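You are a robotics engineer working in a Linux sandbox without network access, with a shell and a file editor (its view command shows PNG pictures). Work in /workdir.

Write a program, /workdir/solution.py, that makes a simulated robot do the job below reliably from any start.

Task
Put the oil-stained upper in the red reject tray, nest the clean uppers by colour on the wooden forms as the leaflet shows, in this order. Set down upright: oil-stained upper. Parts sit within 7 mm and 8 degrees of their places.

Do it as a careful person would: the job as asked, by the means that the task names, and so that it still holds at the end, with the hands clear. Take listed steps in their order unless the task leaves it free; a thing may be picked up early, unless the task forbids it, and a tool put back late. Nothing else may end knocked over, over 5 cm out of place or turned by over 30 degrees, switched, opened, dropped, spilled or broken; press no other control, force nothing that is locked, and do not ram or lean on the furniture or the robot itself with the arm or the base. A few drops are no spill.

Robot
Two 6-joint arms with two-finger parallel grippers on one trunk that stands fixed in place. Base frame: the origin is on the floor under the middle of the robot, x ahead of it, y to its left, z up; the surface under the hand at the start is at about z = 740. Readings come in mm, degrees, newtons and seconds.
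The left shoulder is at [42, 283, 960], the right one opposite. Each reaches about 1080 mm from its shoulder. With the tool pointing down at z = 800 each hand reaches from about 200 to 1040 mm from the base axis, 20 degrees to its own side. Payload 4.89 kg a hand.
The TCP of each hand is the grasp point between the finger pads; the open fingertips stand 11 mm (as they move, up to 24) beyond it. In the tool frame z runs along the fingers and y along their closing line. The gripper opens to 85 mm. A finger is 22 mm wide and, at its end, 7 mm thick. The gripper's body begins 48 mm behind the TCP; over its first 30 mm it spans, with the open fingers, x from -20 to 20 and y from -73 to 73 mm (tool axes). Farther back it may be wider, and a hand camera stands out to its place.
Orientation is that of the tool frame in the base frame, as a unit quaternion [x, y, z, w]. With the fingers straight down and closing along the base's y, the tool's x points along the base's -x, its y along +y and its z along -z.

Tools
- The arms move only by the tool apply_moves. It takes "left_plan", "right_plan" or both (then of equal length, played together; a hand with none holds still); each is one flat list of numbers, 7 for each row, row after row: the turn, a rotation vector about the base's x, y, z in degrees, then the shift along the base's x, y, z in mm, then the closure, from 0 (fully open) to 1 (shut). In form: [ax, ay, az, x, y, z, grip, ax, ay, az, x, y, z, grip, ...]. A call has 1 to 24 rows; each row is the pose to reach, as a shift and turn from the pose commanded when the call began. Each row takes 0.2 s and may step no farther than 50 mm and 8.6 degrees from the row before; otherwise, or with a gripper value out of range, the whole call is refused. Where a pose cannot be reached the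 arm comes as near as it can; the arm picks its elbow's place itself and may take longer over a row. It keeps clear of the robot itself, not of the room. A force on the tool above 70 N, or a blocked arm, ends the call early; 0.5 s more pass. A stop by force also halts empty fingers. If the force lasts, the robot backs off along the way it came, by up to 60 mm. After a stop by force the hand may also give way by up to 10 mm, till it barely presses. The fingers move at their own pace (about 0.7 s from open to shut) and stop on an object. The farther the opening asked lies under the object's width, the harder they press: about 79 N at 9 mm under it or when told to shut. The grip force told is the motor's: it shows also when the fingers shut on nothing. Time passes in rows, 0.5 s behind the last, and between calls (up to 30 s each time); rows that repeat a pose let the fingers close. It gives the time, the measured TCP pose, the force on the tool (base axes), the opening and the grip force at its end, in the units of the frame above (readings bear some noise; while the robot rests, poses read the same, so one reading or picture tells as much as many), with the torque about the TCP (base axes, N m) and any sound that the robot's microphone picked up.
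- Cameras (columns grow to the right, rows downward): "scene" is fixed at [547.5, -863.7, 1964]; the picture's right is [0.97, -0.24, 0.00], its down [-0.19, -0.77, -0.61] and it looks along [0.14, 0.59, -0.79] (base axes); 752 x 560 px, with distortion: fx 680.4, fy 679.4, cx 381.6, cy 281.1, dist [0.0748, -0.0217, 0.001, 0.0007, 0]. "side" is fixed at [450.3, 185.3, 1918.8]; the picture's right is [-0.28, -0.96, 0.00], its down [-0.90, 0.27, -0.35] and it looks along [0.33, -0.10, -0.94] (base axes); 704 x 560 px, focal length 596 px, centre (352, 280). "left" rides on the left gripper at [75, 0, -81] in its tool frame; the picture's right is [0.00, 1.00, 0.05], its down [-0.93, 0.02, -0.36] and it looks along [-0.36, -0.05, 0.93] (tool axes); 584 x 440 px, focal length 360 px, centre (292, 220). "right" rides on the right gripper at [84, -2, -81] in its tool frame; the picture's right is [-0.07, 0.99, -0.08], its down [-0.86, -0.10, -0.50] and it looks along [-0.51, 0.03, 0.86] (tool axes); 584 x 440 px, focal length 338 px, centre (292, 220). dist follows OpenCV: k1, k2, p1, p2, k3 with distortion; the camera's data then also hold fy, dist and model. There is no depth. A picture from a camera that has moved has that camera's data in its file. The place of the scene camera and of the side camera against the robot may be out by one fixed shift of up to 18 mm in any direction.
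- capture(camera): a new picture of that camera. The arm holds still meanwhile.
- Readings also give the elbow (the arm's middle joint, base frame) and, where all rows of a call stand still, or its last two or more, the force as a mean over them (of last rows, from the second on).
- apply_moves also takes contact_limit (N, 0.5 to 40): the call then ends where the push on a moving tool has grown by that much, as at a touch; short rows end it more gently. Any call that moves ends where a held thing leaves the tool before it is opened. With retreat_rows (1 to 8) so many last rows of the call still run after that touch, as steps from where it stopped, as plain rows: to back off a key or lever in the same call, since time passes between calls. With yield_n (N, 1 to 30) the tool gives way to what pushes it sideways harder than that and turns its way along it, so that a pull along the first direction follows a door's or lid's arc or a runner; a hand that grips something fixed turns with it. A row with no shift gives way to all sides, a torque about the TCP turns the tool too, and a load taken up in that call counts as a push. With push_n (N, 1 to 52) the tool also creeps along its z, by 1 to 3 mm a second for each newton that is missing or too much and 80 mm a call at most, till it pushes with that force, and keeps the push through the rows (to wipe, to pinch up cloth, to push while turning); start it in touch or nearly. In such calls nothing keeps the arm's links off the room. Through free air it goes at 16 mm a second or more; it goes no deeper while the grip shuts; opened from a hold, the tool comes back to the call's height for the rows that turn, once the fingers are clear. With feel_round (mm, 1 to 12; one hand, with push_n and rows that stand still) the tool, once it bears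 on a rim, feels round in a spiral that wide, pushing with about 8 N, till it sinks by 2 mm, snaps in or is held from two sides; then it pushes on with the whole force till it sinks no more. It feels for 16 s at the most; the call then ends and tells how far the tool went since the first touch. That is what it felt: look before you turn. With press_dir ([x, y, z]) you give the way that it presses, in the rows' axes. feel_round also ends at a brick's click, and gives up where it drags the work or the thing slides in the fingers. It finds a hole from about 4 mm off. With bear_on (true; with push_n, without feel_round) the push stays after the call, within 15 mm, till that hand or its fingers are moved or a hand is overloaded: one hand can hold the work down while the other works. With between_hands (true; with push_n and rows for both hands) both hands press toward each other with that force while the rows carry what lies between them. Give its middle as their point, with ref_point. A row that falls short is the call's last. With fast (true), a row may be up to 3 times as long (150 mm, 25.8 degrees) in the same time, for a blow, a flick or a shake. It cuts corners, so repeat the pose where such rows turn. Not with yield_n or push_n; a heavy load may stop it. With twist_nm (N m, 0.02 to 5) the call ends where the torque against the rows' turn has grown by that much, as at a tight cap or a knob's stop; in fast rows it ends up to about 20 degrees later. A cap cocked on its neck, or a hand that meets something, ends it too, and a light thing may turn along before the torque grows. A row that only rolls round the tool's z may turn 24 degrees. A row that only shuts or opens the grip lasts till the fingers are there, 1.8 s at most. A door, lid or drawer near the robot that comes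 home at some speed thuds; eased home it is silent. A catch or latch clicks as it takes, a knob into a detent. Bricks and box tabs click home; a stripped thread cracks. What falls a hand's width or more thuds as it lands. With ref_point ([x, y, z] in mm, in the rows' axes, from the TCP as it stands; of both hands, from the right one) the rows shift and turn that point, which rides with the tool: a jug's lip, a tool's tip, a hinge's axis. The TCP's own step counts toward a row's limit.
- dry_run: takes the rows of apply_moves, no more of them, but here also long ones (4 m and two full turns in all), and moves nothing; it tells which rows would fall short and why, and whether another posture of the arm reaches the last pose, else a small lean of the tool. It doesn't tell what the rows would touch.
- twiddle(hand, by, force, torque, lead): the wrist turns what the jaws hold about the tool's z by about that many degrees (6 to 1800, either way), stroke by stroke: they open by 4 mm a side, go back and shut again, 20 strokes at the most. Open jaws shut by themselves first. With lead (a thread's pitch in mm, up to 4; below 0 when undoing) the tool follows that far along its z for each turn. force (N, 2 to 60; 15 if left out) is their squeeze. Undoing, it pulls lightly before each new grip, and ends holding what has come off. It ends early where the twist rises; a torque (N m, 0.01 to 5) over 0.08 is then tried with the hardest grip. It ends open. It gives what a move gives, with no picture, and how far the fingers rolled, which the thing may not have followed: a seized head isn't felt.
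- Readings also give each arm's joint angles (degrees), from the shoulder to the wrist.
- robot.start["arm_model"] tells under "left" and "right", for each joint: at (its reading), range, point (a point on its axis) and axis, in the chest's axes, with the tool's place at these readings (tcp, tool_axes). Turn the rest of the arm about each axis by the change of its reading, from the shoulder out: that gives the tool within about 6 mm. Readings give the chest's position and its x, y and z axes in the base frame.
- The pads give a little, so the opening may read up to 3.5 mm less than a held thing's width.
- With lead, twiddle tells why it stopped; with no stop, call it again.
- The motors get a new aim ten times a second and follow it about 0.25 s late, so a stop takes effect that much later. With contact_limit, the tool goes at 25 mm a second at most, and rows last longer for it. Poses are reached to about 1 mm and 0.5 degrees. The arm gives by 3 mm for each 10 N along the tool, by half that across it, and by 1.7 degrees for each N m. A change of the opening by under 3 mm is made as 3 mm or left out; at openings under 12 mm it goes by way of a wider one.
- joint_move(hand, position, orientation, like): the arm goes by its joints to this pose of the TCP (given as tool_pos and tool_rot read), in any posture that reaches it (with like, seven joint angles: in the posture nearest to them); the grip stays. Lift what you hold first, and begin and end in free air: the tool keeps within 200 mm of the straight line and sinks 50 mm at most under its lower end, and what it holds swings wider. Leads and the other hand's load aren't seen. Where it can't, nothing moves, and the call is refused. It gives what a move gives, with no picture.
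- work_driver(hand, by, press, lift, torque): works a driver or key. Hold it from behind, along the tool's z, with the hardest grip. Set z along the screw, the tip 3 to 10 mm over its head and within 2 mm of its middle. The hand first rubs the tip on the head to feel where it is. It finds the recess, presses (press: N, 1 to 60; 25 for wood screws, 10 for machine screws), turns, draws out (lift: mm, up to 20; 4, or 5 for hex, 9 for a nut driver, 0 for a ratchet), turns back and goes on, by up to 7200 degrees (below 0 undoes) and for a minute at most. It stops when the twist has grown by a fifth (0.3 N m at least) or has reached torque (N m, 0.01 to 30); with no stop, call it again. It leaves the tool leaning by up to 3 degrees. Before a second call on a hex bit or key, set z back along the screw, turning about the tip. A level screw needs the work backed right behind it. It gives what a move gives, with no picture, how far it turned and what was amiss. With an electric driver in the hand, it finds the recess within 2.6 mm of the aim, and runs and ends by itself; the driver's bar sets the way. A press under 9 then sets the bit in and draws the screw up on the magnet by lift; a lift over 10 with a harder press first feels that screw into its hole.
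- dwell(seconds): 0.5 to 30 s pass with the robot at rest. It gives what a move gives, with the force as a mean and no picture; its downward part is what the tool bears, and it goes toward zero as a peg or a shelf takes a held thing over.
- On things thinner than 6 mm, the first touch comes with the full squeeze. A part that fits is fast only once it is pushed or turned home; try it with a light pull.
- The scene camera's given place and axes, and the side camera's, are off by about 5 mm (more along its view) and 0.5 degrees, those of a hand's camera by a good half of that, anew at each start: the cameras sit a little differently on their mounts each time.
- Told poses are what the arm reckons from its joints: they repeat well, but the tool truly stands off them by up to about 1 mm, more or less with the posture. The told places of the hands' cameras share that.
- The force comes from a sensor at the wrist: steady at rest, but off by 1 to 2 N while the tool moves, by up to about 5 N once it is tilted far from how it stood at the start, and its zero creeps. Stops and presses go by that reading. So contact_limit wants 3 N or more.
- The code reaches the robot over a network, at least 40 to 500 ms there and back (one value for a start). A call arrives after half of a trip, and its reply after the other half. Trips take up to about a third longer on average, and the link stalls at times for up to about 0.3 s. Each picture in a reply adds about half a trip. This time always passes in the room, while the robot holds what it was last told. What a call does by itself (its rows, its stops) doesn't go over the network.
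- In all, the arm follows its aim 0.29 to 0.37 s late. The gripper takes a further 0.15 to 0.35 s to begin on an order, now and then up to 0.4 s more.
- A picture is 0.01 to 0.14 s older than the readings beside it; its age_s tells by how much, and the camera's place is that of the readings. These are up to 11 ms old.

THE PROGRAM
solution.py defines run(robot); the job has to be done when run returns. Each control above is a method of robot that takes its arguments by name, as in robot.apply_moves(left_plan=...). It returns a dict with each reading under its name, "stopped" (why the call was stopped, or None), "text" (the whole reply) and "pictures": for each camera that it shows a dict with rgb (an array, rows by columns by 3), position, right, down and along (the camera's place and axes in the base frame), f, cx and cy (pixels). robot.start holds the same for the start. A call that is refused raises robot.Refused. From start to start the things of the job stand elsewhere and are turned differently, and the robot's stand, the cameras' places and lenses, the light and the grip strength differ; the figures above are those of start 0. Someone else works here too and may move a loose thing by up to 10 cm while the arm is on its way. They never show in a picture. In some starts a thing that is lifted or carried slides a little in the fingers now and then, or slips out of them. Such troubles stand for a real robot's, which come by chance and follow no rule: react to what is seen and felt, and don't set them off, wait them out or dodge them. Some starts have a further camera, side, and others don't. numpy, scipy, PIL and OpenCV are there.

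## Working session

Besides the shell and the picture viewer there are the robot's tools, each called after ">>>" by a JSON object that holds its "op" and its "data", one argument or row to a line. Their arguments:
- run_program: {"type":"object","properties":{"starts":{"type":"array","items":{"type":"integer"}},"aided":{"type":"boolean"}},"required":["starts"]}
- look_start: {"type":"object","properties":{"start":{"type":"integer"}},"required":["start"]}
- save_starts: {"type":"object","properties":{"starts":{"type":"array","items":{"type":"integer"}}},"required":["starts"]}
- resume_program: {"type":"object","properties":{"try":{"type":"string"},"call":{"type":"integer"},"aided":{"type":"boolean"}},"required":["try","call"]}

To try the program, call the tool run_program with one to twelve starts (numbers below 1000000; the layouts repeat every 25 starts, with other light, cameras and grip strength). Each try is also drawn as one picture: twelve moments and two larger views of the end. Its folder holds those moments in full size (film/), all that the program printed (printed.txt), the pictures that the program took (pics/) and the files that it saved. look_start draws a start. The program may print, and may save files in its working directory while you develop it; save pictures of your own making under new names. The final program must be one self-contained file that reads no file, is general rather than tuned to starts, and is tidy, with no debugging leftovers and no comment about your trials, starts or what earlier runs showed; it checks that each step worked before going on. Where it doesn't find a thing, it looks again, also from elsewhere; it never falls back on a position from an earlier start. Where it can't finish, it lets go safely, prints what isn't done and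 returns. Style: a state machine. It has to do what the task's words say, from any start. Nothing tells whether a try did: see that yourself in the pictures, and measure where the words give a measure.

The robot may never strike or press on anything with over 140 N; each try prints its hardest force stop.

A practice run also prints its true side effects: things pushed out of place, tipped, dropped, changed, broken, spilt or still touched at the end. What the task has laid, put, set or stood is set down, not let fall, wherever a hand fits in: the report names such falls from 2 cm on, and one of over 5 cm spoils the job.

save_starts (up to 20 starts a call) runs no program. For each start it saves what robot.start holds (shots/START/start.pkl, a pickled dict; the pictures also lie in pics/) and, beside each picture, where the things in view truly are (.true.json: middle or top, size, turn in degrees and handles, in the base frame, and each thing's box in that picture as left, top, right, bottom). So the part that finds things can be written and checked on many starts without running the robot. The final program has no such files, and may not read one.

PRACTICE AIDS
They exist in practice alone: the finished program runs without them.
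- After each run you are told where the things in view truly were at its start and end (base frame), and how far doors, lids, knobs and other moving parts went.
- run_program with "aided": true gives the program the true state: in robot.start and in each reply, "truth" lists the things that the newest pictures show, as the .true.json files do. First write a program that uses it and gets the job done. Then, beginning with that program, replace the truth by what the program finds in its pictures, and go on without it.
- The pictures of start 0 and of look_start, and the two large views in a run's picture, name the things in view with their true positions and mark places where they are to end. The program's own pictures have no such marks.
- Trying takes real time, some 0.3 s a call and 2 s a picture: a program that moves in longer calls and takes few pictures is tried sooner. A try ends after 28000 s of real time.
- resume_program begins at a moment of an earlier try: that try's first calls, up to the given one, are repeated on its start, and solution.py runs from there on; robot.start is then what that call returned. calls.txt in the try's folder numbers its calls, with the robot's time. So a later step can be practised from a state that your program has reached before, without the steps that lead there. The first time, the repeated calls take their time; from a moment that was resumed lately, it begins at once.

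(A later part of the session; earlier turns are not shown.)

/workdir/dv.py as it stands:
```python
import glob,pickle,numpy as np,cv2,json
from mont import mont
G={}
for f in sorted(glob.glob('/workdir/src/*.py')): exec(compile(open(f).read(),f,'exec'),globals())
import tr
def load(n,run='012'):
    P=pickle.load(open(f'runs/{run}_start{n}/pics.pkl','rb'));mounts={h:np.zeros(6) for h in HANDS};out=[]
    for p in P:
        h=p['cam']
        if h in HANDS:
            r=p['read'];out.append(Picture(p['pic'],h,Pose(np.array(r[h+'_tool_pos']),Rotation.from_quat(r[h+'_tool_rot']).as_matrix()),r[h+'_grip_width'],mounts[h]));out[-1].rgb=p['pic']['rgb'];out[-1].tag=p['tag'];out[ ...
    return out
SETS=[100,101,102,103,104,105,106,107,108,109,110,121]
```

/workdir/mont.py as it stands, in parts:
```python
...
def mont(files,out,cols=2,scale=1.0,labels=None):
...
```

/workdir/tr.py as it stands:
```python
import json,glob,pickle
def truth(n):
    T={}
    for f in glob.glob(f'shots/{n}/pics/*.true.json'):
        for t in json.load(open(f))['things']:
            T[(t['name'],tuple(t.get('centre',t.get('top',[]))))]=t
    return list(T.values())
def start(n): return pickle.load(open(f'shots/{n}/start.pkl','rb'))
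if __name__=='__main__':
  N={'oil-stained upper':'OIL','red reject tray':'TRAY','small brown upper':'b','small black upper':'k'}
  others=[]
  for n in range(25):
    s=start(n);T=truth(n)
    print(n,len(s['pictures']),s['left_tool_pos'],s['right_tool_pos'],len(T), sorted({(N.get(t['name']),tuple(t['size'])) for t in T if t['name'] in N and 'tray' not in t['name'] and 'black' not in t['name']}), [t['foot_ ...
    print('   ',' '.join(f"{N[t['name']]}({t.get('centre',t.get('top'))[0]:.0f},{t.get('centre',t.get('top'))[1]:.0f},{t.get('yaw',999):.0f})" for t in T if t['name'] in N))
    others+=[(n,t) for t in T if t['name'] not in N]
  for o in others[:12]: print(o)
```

```bash
cd /workdir && cat devlib.py && cat e5.py && cat fitshape2.py && cat mont.py
```

```text
import numpy as np, time, pickle
from scipy.spatial.transform import Rotation as Rot
def log(*a):
    with open('log.txt','a') as f: print(*a,file=f)
def pose(r,h): return np.array(r[h+'_tool_pos']),Rot.from_quat(r[h+'_tool_rot'])
def down(yaw,tilt=0,az=0):
    R0=Rot.from_euler('z',yaw,degrees=True)*Rot.from_quat([0,1,0,0])
    a=np.radians(az)
    return Rot.from_rotvec(np.radians(tilt)*np.array([np.sin(a),-np.cos(a),0]))*R0
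def ik(h,p,R):
    R=R.as_matrix() if isinstance(R,Rot) else R
    m=np.array([1,-1.,1]) if h=='left' else np.ones(3)
    z=R[:,2]*m;x=R[:,0]*m;W=np.array(p)*m-242*z-[60,-420,960]
    r=np.hypot(W[0],W[1]);q1=np.arctan2(W[1],W[0])-np.arcsin(134/r)
    u=np.array([np.cos(q1),np.sin(q1),0]);n=np.array([-u[1],u[0],0])
    q6=np.arccos(z@n);phi=np.arctan2(-z@u,-z[2]);d=u*np.cos(phi)-np.array([0,0,np.sin(phi)])
    a=W@u-100*np.cos(phi);b=W[2]+100*np.sin(phi)
    c=(a*a+b*b-425**2-392**2)/(2*425*392)
    if c>0.9993:return None
    q4=np.arccos(c);q2=np.arctan2(a,b)-np.arctan2(392*np.sin(q4),425+392*np.cos(q4))
    q7=np.arctan2(np.cross(-d,x)@z,-d@x)
    return np.degrees([q1,q2,0,q4,q2+q4-phi,q6,q7])
class A:
    def __init__(s,robot):
        s.r=robot;s.cmd={h:pose(robot.start,h) for h in('left','right')};s.g={'left':0,'right':0};s.last=robot.start;s.pics=[]
    def go(s,h,p,R,g=None,step=45,hold=0,**kw):
        p0,R0=s.cmd[h];p=np.array(p,float)
        if g is not None:s.g[h]=g
        rv=(R*R0.inv()).as_rotvec(degrees=True)
        n=int(max(1,np.ceil(np.linalg.norm(p-p0)/step),np.ceil(np.linalg.norm(rv)/8)))
        rows=[]
        for i in list(range(1,n+1))+[n]*hold: rows+= list(rv*i/n)+list((p-p0)*i/n)+[s.g[h]]
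        r=s.r.apply_moves(**{h+'_plan':[float(x) for x in rows]},**kw)
        s.cmd[h]=(p,R);s.last=r
        q,Q=pose(r,h)
        s.cmd[h]=(q,Q) if (r['stopped'] or np.linalg.norm(q-p)>3) else ((p+q)/2,R)
        log(h,'go',np.round(p,1),'err',np.round(q-p,1),round(np.degrees((Q*R.inv()).magnitude()),2),r['stopped'],'F',r[h+'_contact_force'],r[h+'_torque'],'w',r[h+'_grip_width'],r[h+'_finger_force'],'t',r['time_s'])
        return r
    def cap(s,h,tag=None):
        r=s.r.capture(camera=h);s.pics.append(dict(tag=tag,cam=h,pic=r['pictures'][h],truth=r.get('truth'),read={k:v for k,v in s.last.items() if k not in('pictures','truth')}))
        return r
    def save(s): pickle.dump(s.pics,open('pics.pkl','wb'))
VIEWS=[(430,380,1120,0,-5),(620,150,1120,50,5),(720,430,1110,-10,15),(620,330,1100,-80,0),(720,110,1030,-15,15)]
def run(robot):
    a=A(robot)
    for h,s in(('left',1),('right',-1)): a.go(h,[450,600*s,1120],down(0))
    for h,s in(('left',1),('right',-1)):
        for x,y,z,yaw,tilt in VIEWS:
            a.go(h,[x,y*s,z],down(yaw*s,tilt,yaw*s));a.cap(h,'survey')
        a.go(h,[450,600*s,1120],down(0))
    a.cap('scene','survey')
    a.save()
import pickle,numpy as np,cv2
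from scipy import ndimage as ndi
from scipy.spatial import cKDTree
from scipy.interpolate import CubicSpline
from scipy.spatial.transform import Rotation as Rot
from mont import mont
views,masks=pickle.load(open('/tmp/vm.pkl','rb'))
P=pickle.load(open('runs/004_start0/pics.pkl','rb'))
objs=[(np.array([601,-381,740.]),-90)]*12
# close views
for i,(c,y) in ((0,([708,-303,740.],170)),(1,([708,-303,740.],170)),(9,([601,-381,740.],-90))):
    v=P[i]['pic'];views.append(v);objs.append((np.array(c),y))
def cam(c,e):
    R=np.array([c['right'],c['down'],c['along']]).T
    return c['position']+R@e[:3],R@Rot.from_rotvec(e[3:]/300).as_matrix()
def proj(c,e,X):
    p,R=cam(c,e);d=(X-p)@R
    return np.array([c['cx']-.5,c['cy']-.5])+c['f']*d[...,:2]/d[...,2:]
Z=np.array([0,8,16,24,32,40,48,56,66,76,84.]);NA=20
CX=np.interp(Z,[0,20,40,56,84],[0,-9,-20,-30,-34])
A0=np.interp(Z,[0,30,45,56,84],[74,58,42,32,22]);B0=np.interp(Z,[0,30,50,84],[46,31,24,18])
th=np.arange(NA)*2*np.pi/NA
r=1/np.hypot(np.cos(th)[None]/A0[:,None],np.sin(th)[None]/B0[:,None]);r0=r.copy()
NT=120;tt=np.arange(NT)*2*np.pi/NT
Wt=CubicSpline(np.append(th,2*np.pi),np.vstack([np.eye(NA),np.eye(NA)[:1]]),bc_type='periodic')(tt)
zz=np.linspace(0,1,43)*84;Wz=CubicSpline(Z,np.eye(len(Z)),bc_type='natural')(zz)
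def build(par):
    r=par[:len(Z)*NA].reshape(len(Z),NA);x=par[len(Z)*NA:]
    R=Wz@r@Wt.T;cx=Wz@CX
    zs=zz[:,None]*(1+(x[0]+x[1]*np.cos(tt)+x[2]*np.cos(2*tt))[None]/84*(zz[:,None]/84)**4)
    V=np.stack([cx[:,None]+R*np.cos(tt),R*np.sin(tt),zs],-1)
    tabs=[]
    for (xb,xt,y,w,zt) in (x[3:8],x[8:13]):
        a,b=np.meshgrid(np.linspace(0,1,12),np.linspace(-1,1,7),indexing='ij')
        tabs.append(np.stack([xb+(xt-xb)*a,y+w*b,82+(zt-82)*a],-1).reshape(-1,3))
    return V,tabs
par=np.concatenate([r.ravel(),[0,0,0,-57,-56,0,4,96,-13,-15,0,4,96]]);NS=len(par)
e=np.zeros(6);po=np.zeros((2,4))
def world(X,i,po):
    c,y=objs[i];k=0 if y==-90 else 1
    return Rot.from_euler('z',y+po[k,3],degrees=True).apply(X)+c+[po[k,0],po[k,1],0]
def cloud(par):
    V,t=build(par);return np.vstack([V.reshape(-1,3)]+t)
grays=[v['rgb'].astype(np.float32).mean(2) for v in views]
for it in range(14):
    V,tabs=build(par);X=cloud(par)
    dX=np.stack([(cloud(par+np.eye(NS)[k]*.1)-X)/.1 for k in range(NS)],-1)
    J=[];res=[];vis=[]
    for i,v in enumerate(views):
        u=proj(v,e,world(X,i,po));m=np.zeros((440,584),np.uint8);U=u[:V.size//3].reshape(len(zz),NT,2)
        for k in range(len(zz)-1):cv2.fillConvexPoly(m,cv2.convexHull(np.round(U[k:k+2].reshape(-1,2)*16).astype(np.int32)),1,shift=4)
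        for k in range(2):cv2.fillConvexPoly(m,cv2.convexHull(np.round(u[V.size//3+84*k:][:84]*16).astype(np.int32)),1,shift=4)
        c=max(cv2.findContours(m,cv2.RETR_EXTERNAL,cv2.CHAIN_APPROX_NONE)[0],key=len)[:,0].astype(float)
        s=ndi.gaussian_filter1d(c,2.5,axis=0,mode='wrap',order=1);n=np.stack([-s[:,1],s[:,0]],1);n/=np.linalg.norm(n,axis=1)[:,None]
        c=c[::2];n=n[::2];ok=(c[:,1]>5)&(c[:,1]<434);c=c[ok];n=n[ok]
        _,idx=cKDTree(u).query(c,8);sc=((u[idx]-c[:,None])*n[:,None]).sum(-1)-0.15*np.abs(((u[idx]-c[:,None])*(n[:,::-1]*[1,-1])[:,None]).sum(-1));idx=idx[np.arange(len(c)),sc.argmax(1)]
        w=12 if it<4 else 5
        t=np.arange(-w,w+.01,.25);q=u[idx][:,None]+t[None,:,None]*n[:,None]
        g=ndi.map_coordinates(grays[i],[q[...,1],q[...,0]],order=1,mode='nearest');d=ndi.gaussian_filter1d(g,2,axis=1,order=1)
        off=t[d.argmax(1)];ok=(d.max(1)>4)&(np.abs(off)<w-.3)&(g[:,0]<80)
        idx=idx[ok];n=n[ok];off=off[ok];Xi=X[idx]
        f=lambda X_,e_,po_:(proj(v,e_,world(X_,i,po_))*n).sum(1)
        f0=f(Xi,e,po);G=np.stack([(f(Xi+np.eye(3)[k]*.01,e,po)-f0)/.01 for k in range(3)],1)
        Js=np.einsum('nk,nks->ns',G,dX[idx]);Je=np.stack([(f(Xi,e+np.eye(6)[k]*.01,po)-f0)/.01 for k in range(6)],1)
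        Jp=np.stack([(f(Xi,e,po+np.eye(8)[k].reshape(2,4)*.01)-f0)/.01 for k in range(8)],1)
        J.append(np.hstack([Js,Je,Jp]));res.append(off)
        im=v['rgb'].copy()
        for p in u[idx]:im[int(round(p[1])),int(round(p[0]))]=(255,0,0)
        cc=c.mean(0).astype(int);cc=np.clip(cc,130,[454,310]);vis.append(im[cc[1]-130:cc[1]+130,cc[0]-130:cc[0]+130])
    J=np.vstack(J);res=np.concatenate(res);w=1/np.sqrt(1+(res/(3 if it<4 else .7))**2)
    N=NS+14;x=np.concatenate([par,e,po.ravel()]);x0=np.concatenate([r0.ravel(),par[r0.size:],np.zeros(14)])
    D2z=np.diff(np.eye(len(Z)),2,axis=0);D2t=np.roll(np.eye(NA),1,0)-2*np.eye(NA)+np.roll(np.eye(NA),-1,0)
    Reg=np.vstack([np.kron(D2z,np.eye(NA))*.5,np.kron(np.eye(len(Z)),D2t)*.25,np.kron(np.diff(np.eye(len(Z)),axis=0),D2t)*.7]);Reg=np.hstack([Reg,np.zeros((len(Reg),N-r0.size))])
    pr=np.diag(np.concatenate([np.full(r0.size,.02),np.full(13,.5),np.full(6,.5),np.full(8,20.)*np.array([1,1,1,1,.2,.2,1,.2])]))
    Reg=np.vstack([Reg,pr])
    dx=np.linalg.lstsq(np.vstack([J*w[:,None],Reg]),np.concatenate([res*w,Reg@(x0-x)]),rcond=None)[0];x+=dx
    par,e,po=x[:NS],x[NS:NS+6],x[NS+6:].reshape(2,4)
    if it%4==1:print(it,np.sqrt(np.mean(res**2)),np.median(abs(res)),e.round(2))
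X=cloud(par);print(X.min(0).round(1),X.max(0).round(1),po.round(1),par[r0.size:].round(1))
V,_=build(par)
for k in range(0,43,3):print(zz[k],V[k].min(0).round(1),V[k].max(0).round(1))
pickle.dump((Z,CX,par,NA,e,V),open('shape.pkl','wb'))
mont(vis,'/tmp/a.png',5,1.2)
import sys
from PIL import Image, ImageDraw
def mont(files,out,cols=2,scale=1.0,labels=None):
    ims=[Image.open(f).convert('RGB') if isinstance(f,str) else Image.fromarray(f) for f in files]
    w=int(max(i.width for i in ims)*scale);h=int(max(i.height for i in ims)*scale)
    rows=(len(ims)+cols-1)//cols
    M=Image.new('RGB',(w*cols,h*rows))
    for k,i in enumerate(ims):
        i=i.resize((int(i.width*scale),int(i.height*scale)),Image.LANCZOS)
        if labels: ImageDraw.Draw(i).text((3,3),str(labels[k]),fill=(255,255,0))
        M.paste(i,((k%cols)*w,(k//cols)*h))
    M.save(out)
if __name__=='__main__':
    mont(sys.argv[4:],sys.argv[1],int(sys.argv[2]),float(sys.argv[3]),sys.argv[4:])
```

View /workdir/start0/pics/000_scene.png

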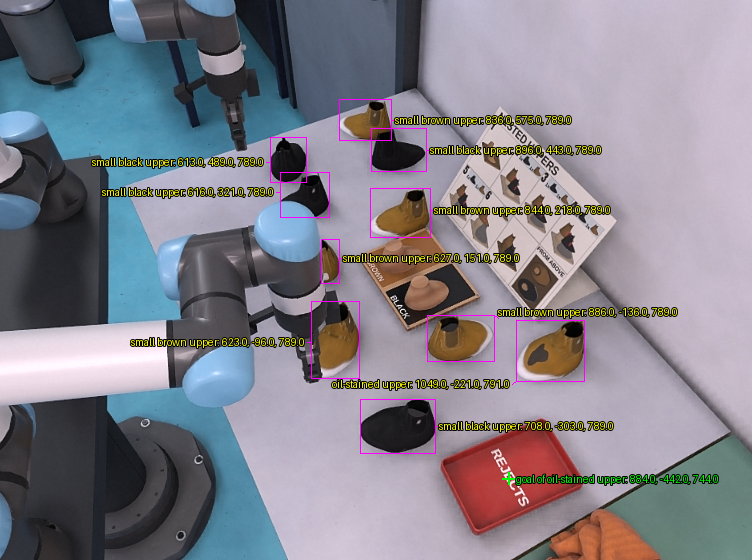

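```bash
cd /workdir && python3 -c "
from dv import *
P=load(100)
mont([p.rgb for p in P],'/tmp/a.png',4,0.8,[str(i)+p.hand for i,p in enumerate(P)])
print(P[0].truth)
"; python3 tr.py | head -60 | cut -c1-420
```

```text
[{'name': 'oil-stained upper', 'centre': [1049.0, -221.0, 791.0], 'size': [154.0, 96.0, 101.0], 'yaw': -165.0, 'tilt': 0, 'foot_top_z': [740.0, 841.0]}, {'name': 'red reject tray', 'top': [884.0, -442.0, 744.0], 'size': [131.0, 212.0], 'yaw': 100.0}, {'name': 'small brown upper', 'centre': [623.0, -96.0, 789.0], 'size': [149.0, 94.0, 97.0], 'yaw': -127.0, 'tilt': 0, 'foot_top_z': [740.0, 837.0]}, {'name': 'small brown upper', 'centre': [844.0, 218.0, 789.0], 'size': [149.0, 94.0, 97.0], 'yaw': -178.0, 'tilt': 0, 'foot_top_z': [740.0, 837.0]}, {'name': 'small brown upper', 'centre': [886.0, -136.0, 789.0], 'size': [149.0, 94.0, 97.0], 'yaw': 8.0, 'tilt': 0, 'foot_top_z': [740.0, 837.0]}, {'name': 'small brown upper', 'centre': [627.0, 151.0, 789.0], 'size': [149.0, 94.0, 97.0], 'yaw': 103.0, 'tilt': 0, 'foot_top_z': [740.0, 837.0]}, {'name': 'small brown upper', 'centre': [836.0, 575.0, 789.0], 'size': [149.0, 94.0, 97.0], 'yaw': 148.0, 'tilt': 0, 'foot_top_z': [740.0, 837.0]}, {'name': 'small black upper', 'centre': [896.0, 443.0, 789.0], 'size': [149.0, 94.0, 97.0], 'yaw': 7.0, 'tilt': 0, 'foot_top_z': [740.0, 837.0]}, {'name': 'small black upper', 'centre': [613.0, 489.0, 789.0], 'size': [149.0, 94.0, 97.0], 'yaw': 74.0, 'tilt': 0, 'foot_top_z': [740.0, 837.0]}, {'name': 'small black upper', 'centre': [616.0, 321.0, 789.0], 'size': [149.0, 94.0, 97.0], 'yaw': -176.0, 'tilt': 0, 'foot_top_z': [740.0, 837.0]}, {'name': 'small black upper', 'centre': [708.0, -303.0, 789.0], 'size': [149.0, 94.0, 97.0], 'yaw': 170.0, 'tilt': 0, 'foot_top_z': [740.0, 837.0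]}]
0 4 [513.2, 225.1, 1084.5] [561.0, -291.6, 1067.2] 11 [('OIL', (154.0, 96.0, 101.0)), ('b', (149.0, 94.0, 97.0))] [[740.0, 841.0]]
    OIL(1049,-221,-165) TRAY(884,-442,100) b(623,-96,-127) b(844,218,-178) b(886,-136,8) b(627,151,103) b(836,575,148) k(896,443,7) k(613,489,74) k(616,321,-176) k(708,-303,170)
1 4 [436.3, 545.4, 1018.3] [485.6, -379.8, 1041.3] 11 [('OIL', (154.0, 96.0, 101.0)), ('b', (160.0, 101.0, 104.0))] [[738.0, 838.0]]
    OIL(1032,-338,18) TRAY(844,-514,95) b(791,-317,168) b(874,220,15) b(928,-219,13) b(850,338,-2) b(578,-201,76) k(891,465,155) k(625,410,-150) k(572,233,-26) k(581,21,-80)
2 4 [630.0, 145.8, 1016.7] [545.3, -342.4, 1067.5] 12 [('OIL', (158.0, 98.0, 103.0)), ('b', (157.0, 99.0, 102.0))] [[736.0, 839.0]]
    OIL(642,-424,-3) TRAY(646,-604,80) b(636,82,20) b(718,378,111) b(798,-328,-19) b(797,-494,168) b(769,234,-23) k(996,325,-171) k(945,204,-4) k(847,86,157) k(589,-248,177) TRAY(646,-604,-100)
3 4 [520.5, 208.2, 1126.1] [575.8, -144.0, 1047.7] 11 [('OIL', (157.0, 98.0, 103.0)), ('b', (160.0, 101.0, 105.0))] [[749.0, 852.0]]
    OIL(520,67,8) TRAY(878,-444,100) b(795,242,45) b(601,536,17) b(928,-150,3) b(952,-272,23) b(779,571,97) k(715,-180,-1) k(774,-316,2) k(506,329,-19) k(800,409,30)
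4 4 [551.3, 101.9, 1049.8] [655.5, -452.4, 1018.5] 13 [('OIL', (159.0, 99.0, 104.0)), ('b', (150.0, 95.0, 98.0))] [[732.0, 836.0]]
    OIL(541,171,30) TRAY(756,-566,95) b(831,260,169) b(592,407,49) b(822,-397,-16) b(796,118,41) b(573,-93,138) k(778,-254,0) k(595,-402,159) k(794,427,15) k(531,-283,31) TRAY(756,-566,-85)
5 4 [655.1, 356.9, 1106.1] [583.6, -231.7, 1096.2] 12 [('OIL', (155.0, 97.0, 102.0)), ('b', (152.0, 96.0, 99.0))] [[747.0, 849.0]]
    OIL(831,583,124) TRAY(731,-417,105) b(907,-109,12) b(525,519,160) b(705,-118,26) b(978,-304,19) b(818,276,26) k(590,172,-144) k(836,443,-176) k(570,359,-3) k(746,-265,-179) TRAY(731,-417,-75)
6 4 [625.4, 204.3, 1018.4] [579.5, -207.1, 1060.6] 11 [('OIL', (153.0, 95.0, 100.0)), ('b', (156.0, 99.0, 102.0))] [[741.0, 841.0]]
    OIL(685,-273,29) TRAY(849,-441,99) b(670,103,-26) b(714,565,146) b(952,-152,-9) b(963,214,13) b(892,569,-121) k(632,-58,171) k(968,390,8) k(678,410,-34) k(944,-274,-5)
7 4 [541.7, 145.1, 1018.0] [508.0, -409.1, 1019.7] 11 [('OIL', (155.0, 97.0, 102.0)), ('b', (155.0, 98.0, 101.0))] [[746.0, 847.0]]
    OIL(648,227,92) TRAY(830,-675,71) b(712,36,-77) b(808,152,-12) b(887,-424,-4) b(1001,147,-5) b(1115,263,-24) k(702,-512,176) k(636,-224,116) k(901,18,7) k(885,-550,-23)
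8 4 [459.9, 430.8, 1013.0] [553.5, -88.7, 1095.5] 11 [('OIL', (150.0, 93.0, 98.0)), ('b', (148.0, 93.0, 97.0))] [[731.0, 829.0]]
    OIL(877,-48,-168) TRAY(796,-352,91) b(638,373,-110) b(929,-166,24) b(591,179,21) b(907,453,19) b(846,303,169) k(707,-51,123) k(1005,649,115) k(656,-204,19) k(746,655,178)
9 4 [606.3, 257.0, 1094.4] [509.8, -232.9, 1005.4] 12 [('OIL', (154.0, 96.0, 101.0)), ('b', (152.0, 96.0, 100.0))] [[731.0, 832.0]]
    OIL(560,-274,-32) TRAY(706,-459,99) b(550,144,20) b(908,-288,-4) b(820,-153,-134) b(981,383,1) b(974,508,11) k(540,561,-168) k(746,210,-16) k(556,335,95) k(493,-12,-48) TRAY(706,-459,-81)
10 4 [551.2, 274.4, 1074.9] [603.5, -234.8, 1108.9] 11 [('OIL', (155.0, 97.0, 102.0)), ('b', (158.0, 99.0, 103.0))] [[744.0, 845.0]]
    OIL(742,294,-113) TRAY(614,-650,89) b(493,-117,-159) b(820,-538,172) b(609,161,2) b(581,-494,-9) b(878,288,74) k(498,-334,-97) k(812,10,-18) k(747,-362,-14) k(881,128,-20)
11 4 [480.4, 287.7, 1107.7] [627.0, -202.4, 1059.9] 12 [('OIL', (152.0, 95.0, 100.0)), ('b', (159.0, 100.0, 104.0))] [[739.0, 839.0]]
    OIL(930,467,-11) TRAY(812,-378,119) b(684,-13,-20) b(613,241,-39) b(889,-89,-169) b(808,300,-5) b(781,587,113) k(702,-225,169) k(587,584,33) k(669,417,14) k(1059,-213,4) TRAY(812,-378,-61)
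12 4 [651.7, 328.4, 1090.8] [676.6, -222.3, 1038.9] 12 [('OIL', (158.0, 99.0, 104.0)), ('b', (149.0, 94.0, 97.0))] [[745.0, 849.0]]
    OIL(569,273,-167) TRAY(785,-517,88) b(817,188,21) b(731,-332,172) b(1017,-304,-13) b(524,-131,-32) b(580,125,-143) k(795,351,21) k(608,468,111) k(864,-175,175) k(898,505,-96) TRAY(785,-517,-92)
13 4 [556.7, 69.1, 1092.3] [589.3, -409.2, 1118.6] 12 [('OIL', (150.0, 93.0, 98.0)), ('b', (153.0, 96.0, 100.0))] [[747.0, 845.0]]
    OIL(931,-412,-180) TRAY(715,-566,97) b(609,-432,170) b(614,387,61) b(796,-291,-1) b(619,-219,83) b(894,384,-62) k(543,226,160) k(802,84,10) k(920,239,179) k(603,3,-110) TRAY(715,-566,-83)
14 4 [562.0, 201.3, 1018.8] [516.8, -216.9, 1104.4] 12 [('OIL', (157.0, 98.0, 102.0)), ('b', (153.0, 97.0, 100.0))] [[745.0, 847.0]]
    OIL(1004,311,-155) TRAY(531,-459,87) b(506,115,-101) b(620,526,88) b(834,-377,16) b(800,169,-20) b(1049,471,140) k(785,-244,161) k(605,-314,159) k(542,-95,25) k(754,353,-41) TRAY(531,-459,-93)
15 4 [560.5, 6.4, 1055.4] [540.6, -513.4, 1051.9] 12 [('OIL', (149.0, 93.0, 98.0)), ('b', (153.0, 97.0, 100.0))] [[746.0, 844.0]]
    OIL(883,-46,-5) TRAY(639,-679,69) b(643,33,31) b(582,-239,-81) b(857,-511,176) b(981,85,-11) b(774,136,-178) k(833,246,-5) k(529,-409,148) k(1053,218,-43) k(790,-390,171) TRAY(639,-679,-111)
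16 4 [609.7, 461.4, 1105.9] [588.3, -98.6, 1031.6] 12 [('OIL', (159.0, 99.0, 104.0)), ('b', (156.0, 98.0, 102.0))] [[743.0, 847.0]]
    OIL(655,592,122) TRAY(734,-387,82) b(595,182,-129) b(915,600,-179) b(621,374,5) b(861,428,-14) b(895,-226,-10) k(826,-124,-160) k(787,281,-178) k(613,-197,61) k(582,-26,125) TRAY(734,-387,-98)
17 4 [541.8, 142.7, 1108.9] [669.8, -341.8, 1033.2] 12 [('OIL', (148.0, 92.0, 97.0)), ('b', (158.0, 100.0, 103.0))] [[734.0, 831.0]]
    OIL(571,356,-147) TRAY(771,-533,85) b(916,-280,-176) b(700,-358,-5) b(656,-190,-14) b(976,290,-90) b(915,427,166) k(649,10,-171) k(893,121,-41) k(762,259,-31) k(985,-435,-19) TRAY(771,-533,-95)
18 4 [596.8, 163.1, 1007.0] [593.3, -416.4, 1062.4] 12 [('OIL', (155.0, 97.0, 102.0)), ('b', (153.0, 96.0, 100.0))] [[732.0, 834.0]]
    OIL(524,-524,-26) TRAY(653,-690,75) b(689,172,11) b(499,-197,-49) b(669,319,-153) b(877,140,9) b(779,1,4) k(790,-380,168) k(989,295,17) k(593,-5,65) k(821,-537,5) TRAY(653,-690,-105)
19 4 [601.7, 137.6, 1103.6] [510.3, -497.2, 1115.8] 12 [('OIL', (149.0, 93.0, 98.0)), ('b', (153.0, 96.0, 100.0))] [[746.0, 844.0]]
    OIL(839,28,-169) TRAY(734,-631,87) b(533,-460,-143) b(520,-237,-165) b(980,310,-160) b(864,175,-21) b(590,-18,-170) k(614,338,-15) k(775,-327,-9) k(565,174,-13) k(808,-467,0) TRAY(734,-631,-93)
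20 4 [540.6, 147.1, 1049.2] [633.3, -354.3, 1119.0] 12 [('OIL', (160.0, 100.0, 105.0)), ('b', (149.0, 94.0, 98.0))] [[743.0, 848.0]]
    OIL(947,299,-6) TRAY(789,-508,95) b(681,-172,-9) b(711,437,-2) b(966,-355,11) b(943,138,166) b(674,-303,-48) k(683,109,90) k(939,490,-60) k(757,273,-56) k(915,-215,-13) TRAY(789,-508,-85)
21 4 [644.2, 296.9, 1026.9] [542.4, -273.0, 1066.6] 12 [('OIL', (159.0, 99.0, 104.0)), ('b', (155.0, 98.0, 101.0))] [[749.0, 852.0]]
    OIL(571,-55,-18) TRAY(572,-456,70) b(664,99,34) b(956,194,-17) b(810,-198,-2) b(1101,296,169) b(1093,439,-98) k(833,-383,-26) k(849,469,-92) k(716,233,-9) k(635,-289,-6) TRAY(572,-456,-110)
22 4 [584.5, 152.2, 1028.6] [630.7, -331.3, 1052.8] 12 [('OIL', (158.0, 99.0, 103.0)), ('b', (156.0, 99.0, 102.0))] [[738.0, 841.0]]
    OIL(618,-376,3) TRAY(749,-520,93) b(611,-151,152) b(437,366,126) b(1015,-324,-179) b(783,338,-4) b(872,511,-26) k(637,130,-143) k(793,186,-7) k(605,253,7) k(848,-210,177) TRAY(749,-520,-87)
23 4 [551.2, 101.4, 1059.7] [591.1, -456.2, 1067.9] 12 [('OIL', (159.0, 99.0, 104.0)), ('b', (152.0, 96.0, 100.0))] [[734.0, 838.0]]
    OIL(621,135,-39) TRAY(594,-636,89) b(568,-89,161) b(608,309,-177) b(775,-371,-35) b(586,-308,111) b(881,-524,-19) k(914,122,0) k(831,-2,-21) k(566,-477,-24) k(839,326,-65) TRAY(594,-636,-91)
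24 4 [653.3, 430.9, 1123.8] [545.5, -129.9, 1086.2] 11 [('OIL', (157.0, 98.0, 103.0)), ('b', (155.0, 98.0, 101.0))] [[746.0, 849.0]]
    OIL(561,192,-84) TRAY(721,-391,91) b(560,419,161) b(941,-242,-151) b(649,-228,-156) b(826,-71,-19) b(608,9,148) k(692,583,-25) k(794,303,3) k(825,429,179) k(462,571,-139)
(4, {'name': 'orange t-shirt', 'centre': [712.0, -792.0, 776.0], 'corners': [[564.0, -728.0, 739.0], [612.0, -877.0, 734.0], [788.0, -854.0, 794.0], [782.0, -701.0, 735.0]], 'top_z': 877.0, 'own_corners': [[703.0, -698.0, 736.0], [731.0, -802.0, 734.0], [582.0, -712.0, 744.0], [771.0, -722.0, 733.0]], 'lies_open': 0.12, 'neck': [681.0, -902.0, 736.0]})
```

View /tmp/a.png

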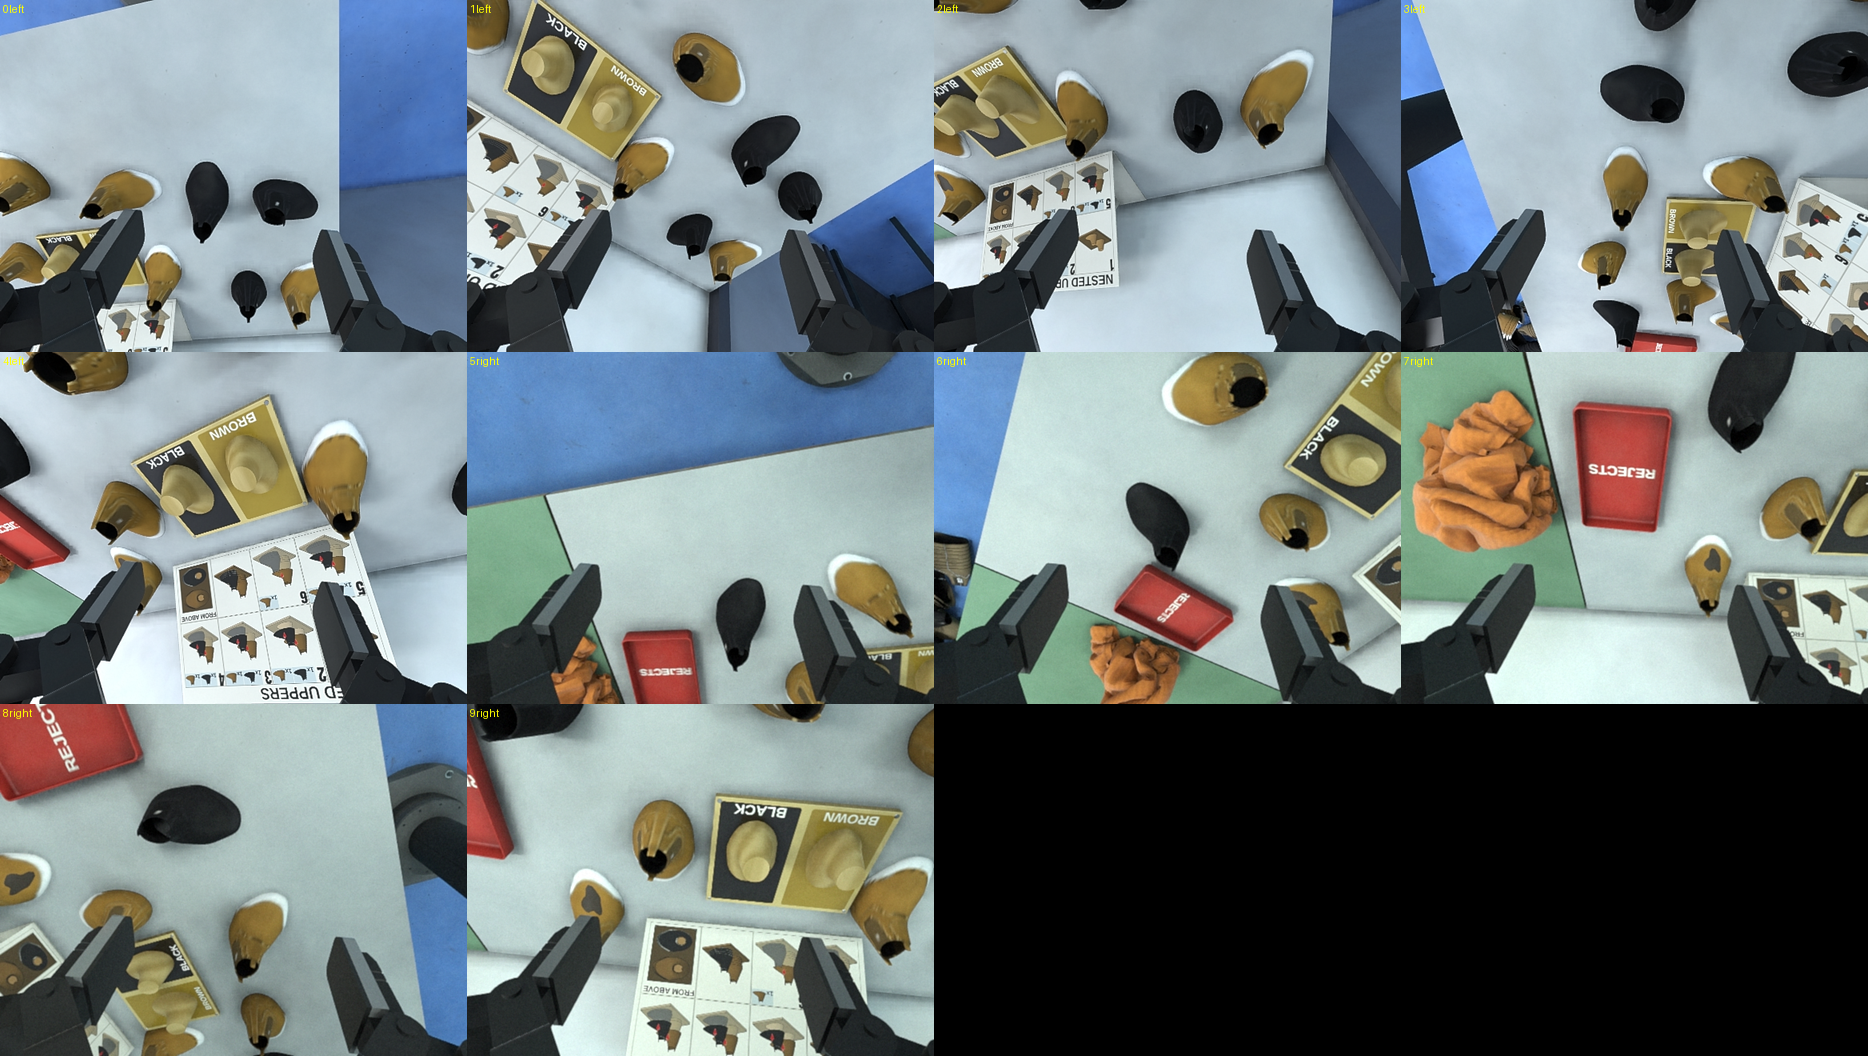

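```bash
cd /workdir && python3 -c "
import pickle,numpy as np
np.set_printoptions(linewidth=200,suppress=True)
Z,CX,par,NA,e,V=pickle.load(open('shape.pkl','rb'))
print(Z,CX.round(1));print(par[:220].reshape(11,20).round(1));print(par[220:].round(1),e)
P=pickle.load(open('runs/004_start0/pics.pkl','rb'));print([(i,p['tag'],p['cam']) for i,p in enumerate(P)])
P=pickle.load(open('runs/005_start0/pics.pkl','rb'));print([(i,p['tag'],p['cam']) for i,p in enumerate(P)])
"; ls runs
```

```text
[ 0.  8. 16. 24. 32. 40. 48. 56. 66. 76. 84.] [  0.   -3.6  -7.2 -11.2 -15.6 -20.  -25.  -30.  -31.4 -32.9 -34. ]
[[73.2 68.1 58.1 51.6 49.2 47.1 46.4 50.4 58.4 67.8 73.  69.6 60.2 52.6 48.  45.9 47.5 51.  56.6 68.1]
 [66.4 61.8 53.4 48.1 45.9 43.8 43.7 47.7 54.9 63.3 68.2 65.4 57.3 50.4 45.7 43.  43.5 46.  51.  61.3]
 [59.5 54.7 47.4 43.5 41.3 39.5 39.9 44.4 51.2 58.7 63.3 60.7 53.3 46.7 42.2 39.2 39.  40.8 45.4 54.6]
 [52.8 47.4 40.6 37.4 35.5 34.4 35.6 40.1 46.7 53.9 58.5 55.6 48.6 42.4 37.9 34.9 34.4 35.8 39.9 48.2]
 [45.7 39.8 33.4 30.9 29.6 29.4 31.4 35.8 41.9 48.7 53.1 50.3 43.8 38.1 33.8 30.9 30.2 31.2 34.8 41.9]
 [36.7 31.9 27.4 25.8 25.2 25.7 28.1 32.2 37.6 43.1 46.3 44.7 39.6 34.5 30.5 27.9 27.1 27.8 30.1 34.8]
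 [29.7 26.5 23.8 22.7 22.4 23.3 25.5 28.7 33.  37.2 39.5 38.8 35.  30.9 27.8 25.6 24.6 24.8 26.1 28.9]
 [24.6 23.4 22.6 21.7 21.3 21.9 23.5 25.6 28.5 31.4 32.8 32.7 30.4 27.7 25.7 24.3 23.4 23.1 23.3 24.4]
 [23.2 22.2 21.5 20.4 19.8 20.3 21.3 22.9 25.4 28.1 29.4 29.3 27.3 25.2 23.6 22.5 22.  21.9 22.2 23. ]
 [21.5 20.7 20.  18.9 18.4 18.7 19.5 20.8 22.7 25.  26.3 26.2 24.6 22.9 21.6 20.9 20.6 20.6 21.  21.5]
 [20.6 19.8 18.8 17.7 17.3 17.5 18.1 19.1 20.5 22.4 23.9 23.8 22.6 21.2 20.2 19.7 19.4 19.6 20.1 20.6]]
[ -2.6   0.8   2.9 -57.6 -54.6  -1.5   4.   96.4 -12.  -15.2   1.8   0.2  97.1] [-0.45329153  2.46686702  3.49973452  0.24514075  0.67410614 -1.8975465 ]
[(0, 'pre', 'right'), (1, 'pre', 'right'), (2, 'grip', 'right'), (3, 'grip', 'right'), (4, 'held', 'right'), (5, 'held', 'scene'), (6, 'held', 'right'), (7, 'held', 'scene'), (8, 'held', 'right'), (9, 'down', 'right'), (10, 'black', 'right'), (11, 'black', 'right'), (12, 'black', 'right'), (13, 'black', 'right'), (14, 'black', 'right'), (15, 'black', 'right'), (16, 'black', 'right'), (17, 'black', 'right'), (18, 'black', 'right'), (19, 'black', 'right'), (20, 'black', 'right'), (21, 'black', 'right'), (22, 'black', 'right'), (23, 'black', 'right'), (24, 'brown', 'left'), (25, 'brown', 'left'), (26, 'brown', 'left'), (27, 'brown', 'left'), (28, 'brown', 'left'), (29, 'brown', 'left'), (30, 'brown', 'left'), (31, 'brown', 'left'), (32, 'brown', 'left'), (33, 'brown', 'left'), (34, 'brown', 'left'), (35, 'brown', 'left'), (36, 'brown', 'left'), (37, 'brown', 'left'), (38, 'brown', 'left')]
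[(0, 'board', 'right'), (1, 'board', 'right'), (2, 'board', 'right'), (3, 'board', 'right')]
003_start0
004_start0
005_start0
006_start0
007_start0
008_start0
010_start0
010_start25
011_start0
011_start25
012_start100
012_start101
012_start102
012_start103
012_start104
012_start105
012_start106
012_start107
012_start108
012_start109
012_start110
012_start121
```

```bash
cd /workdir && python3 -c "
from dv import *
P=load(0,'004')
mont([p.rgb for p in P],'/tmp/a.png',7,0.45,[str(i)+str(p.tag) for i,p in enumerate(P)])
"
```

```text
(no output)
```

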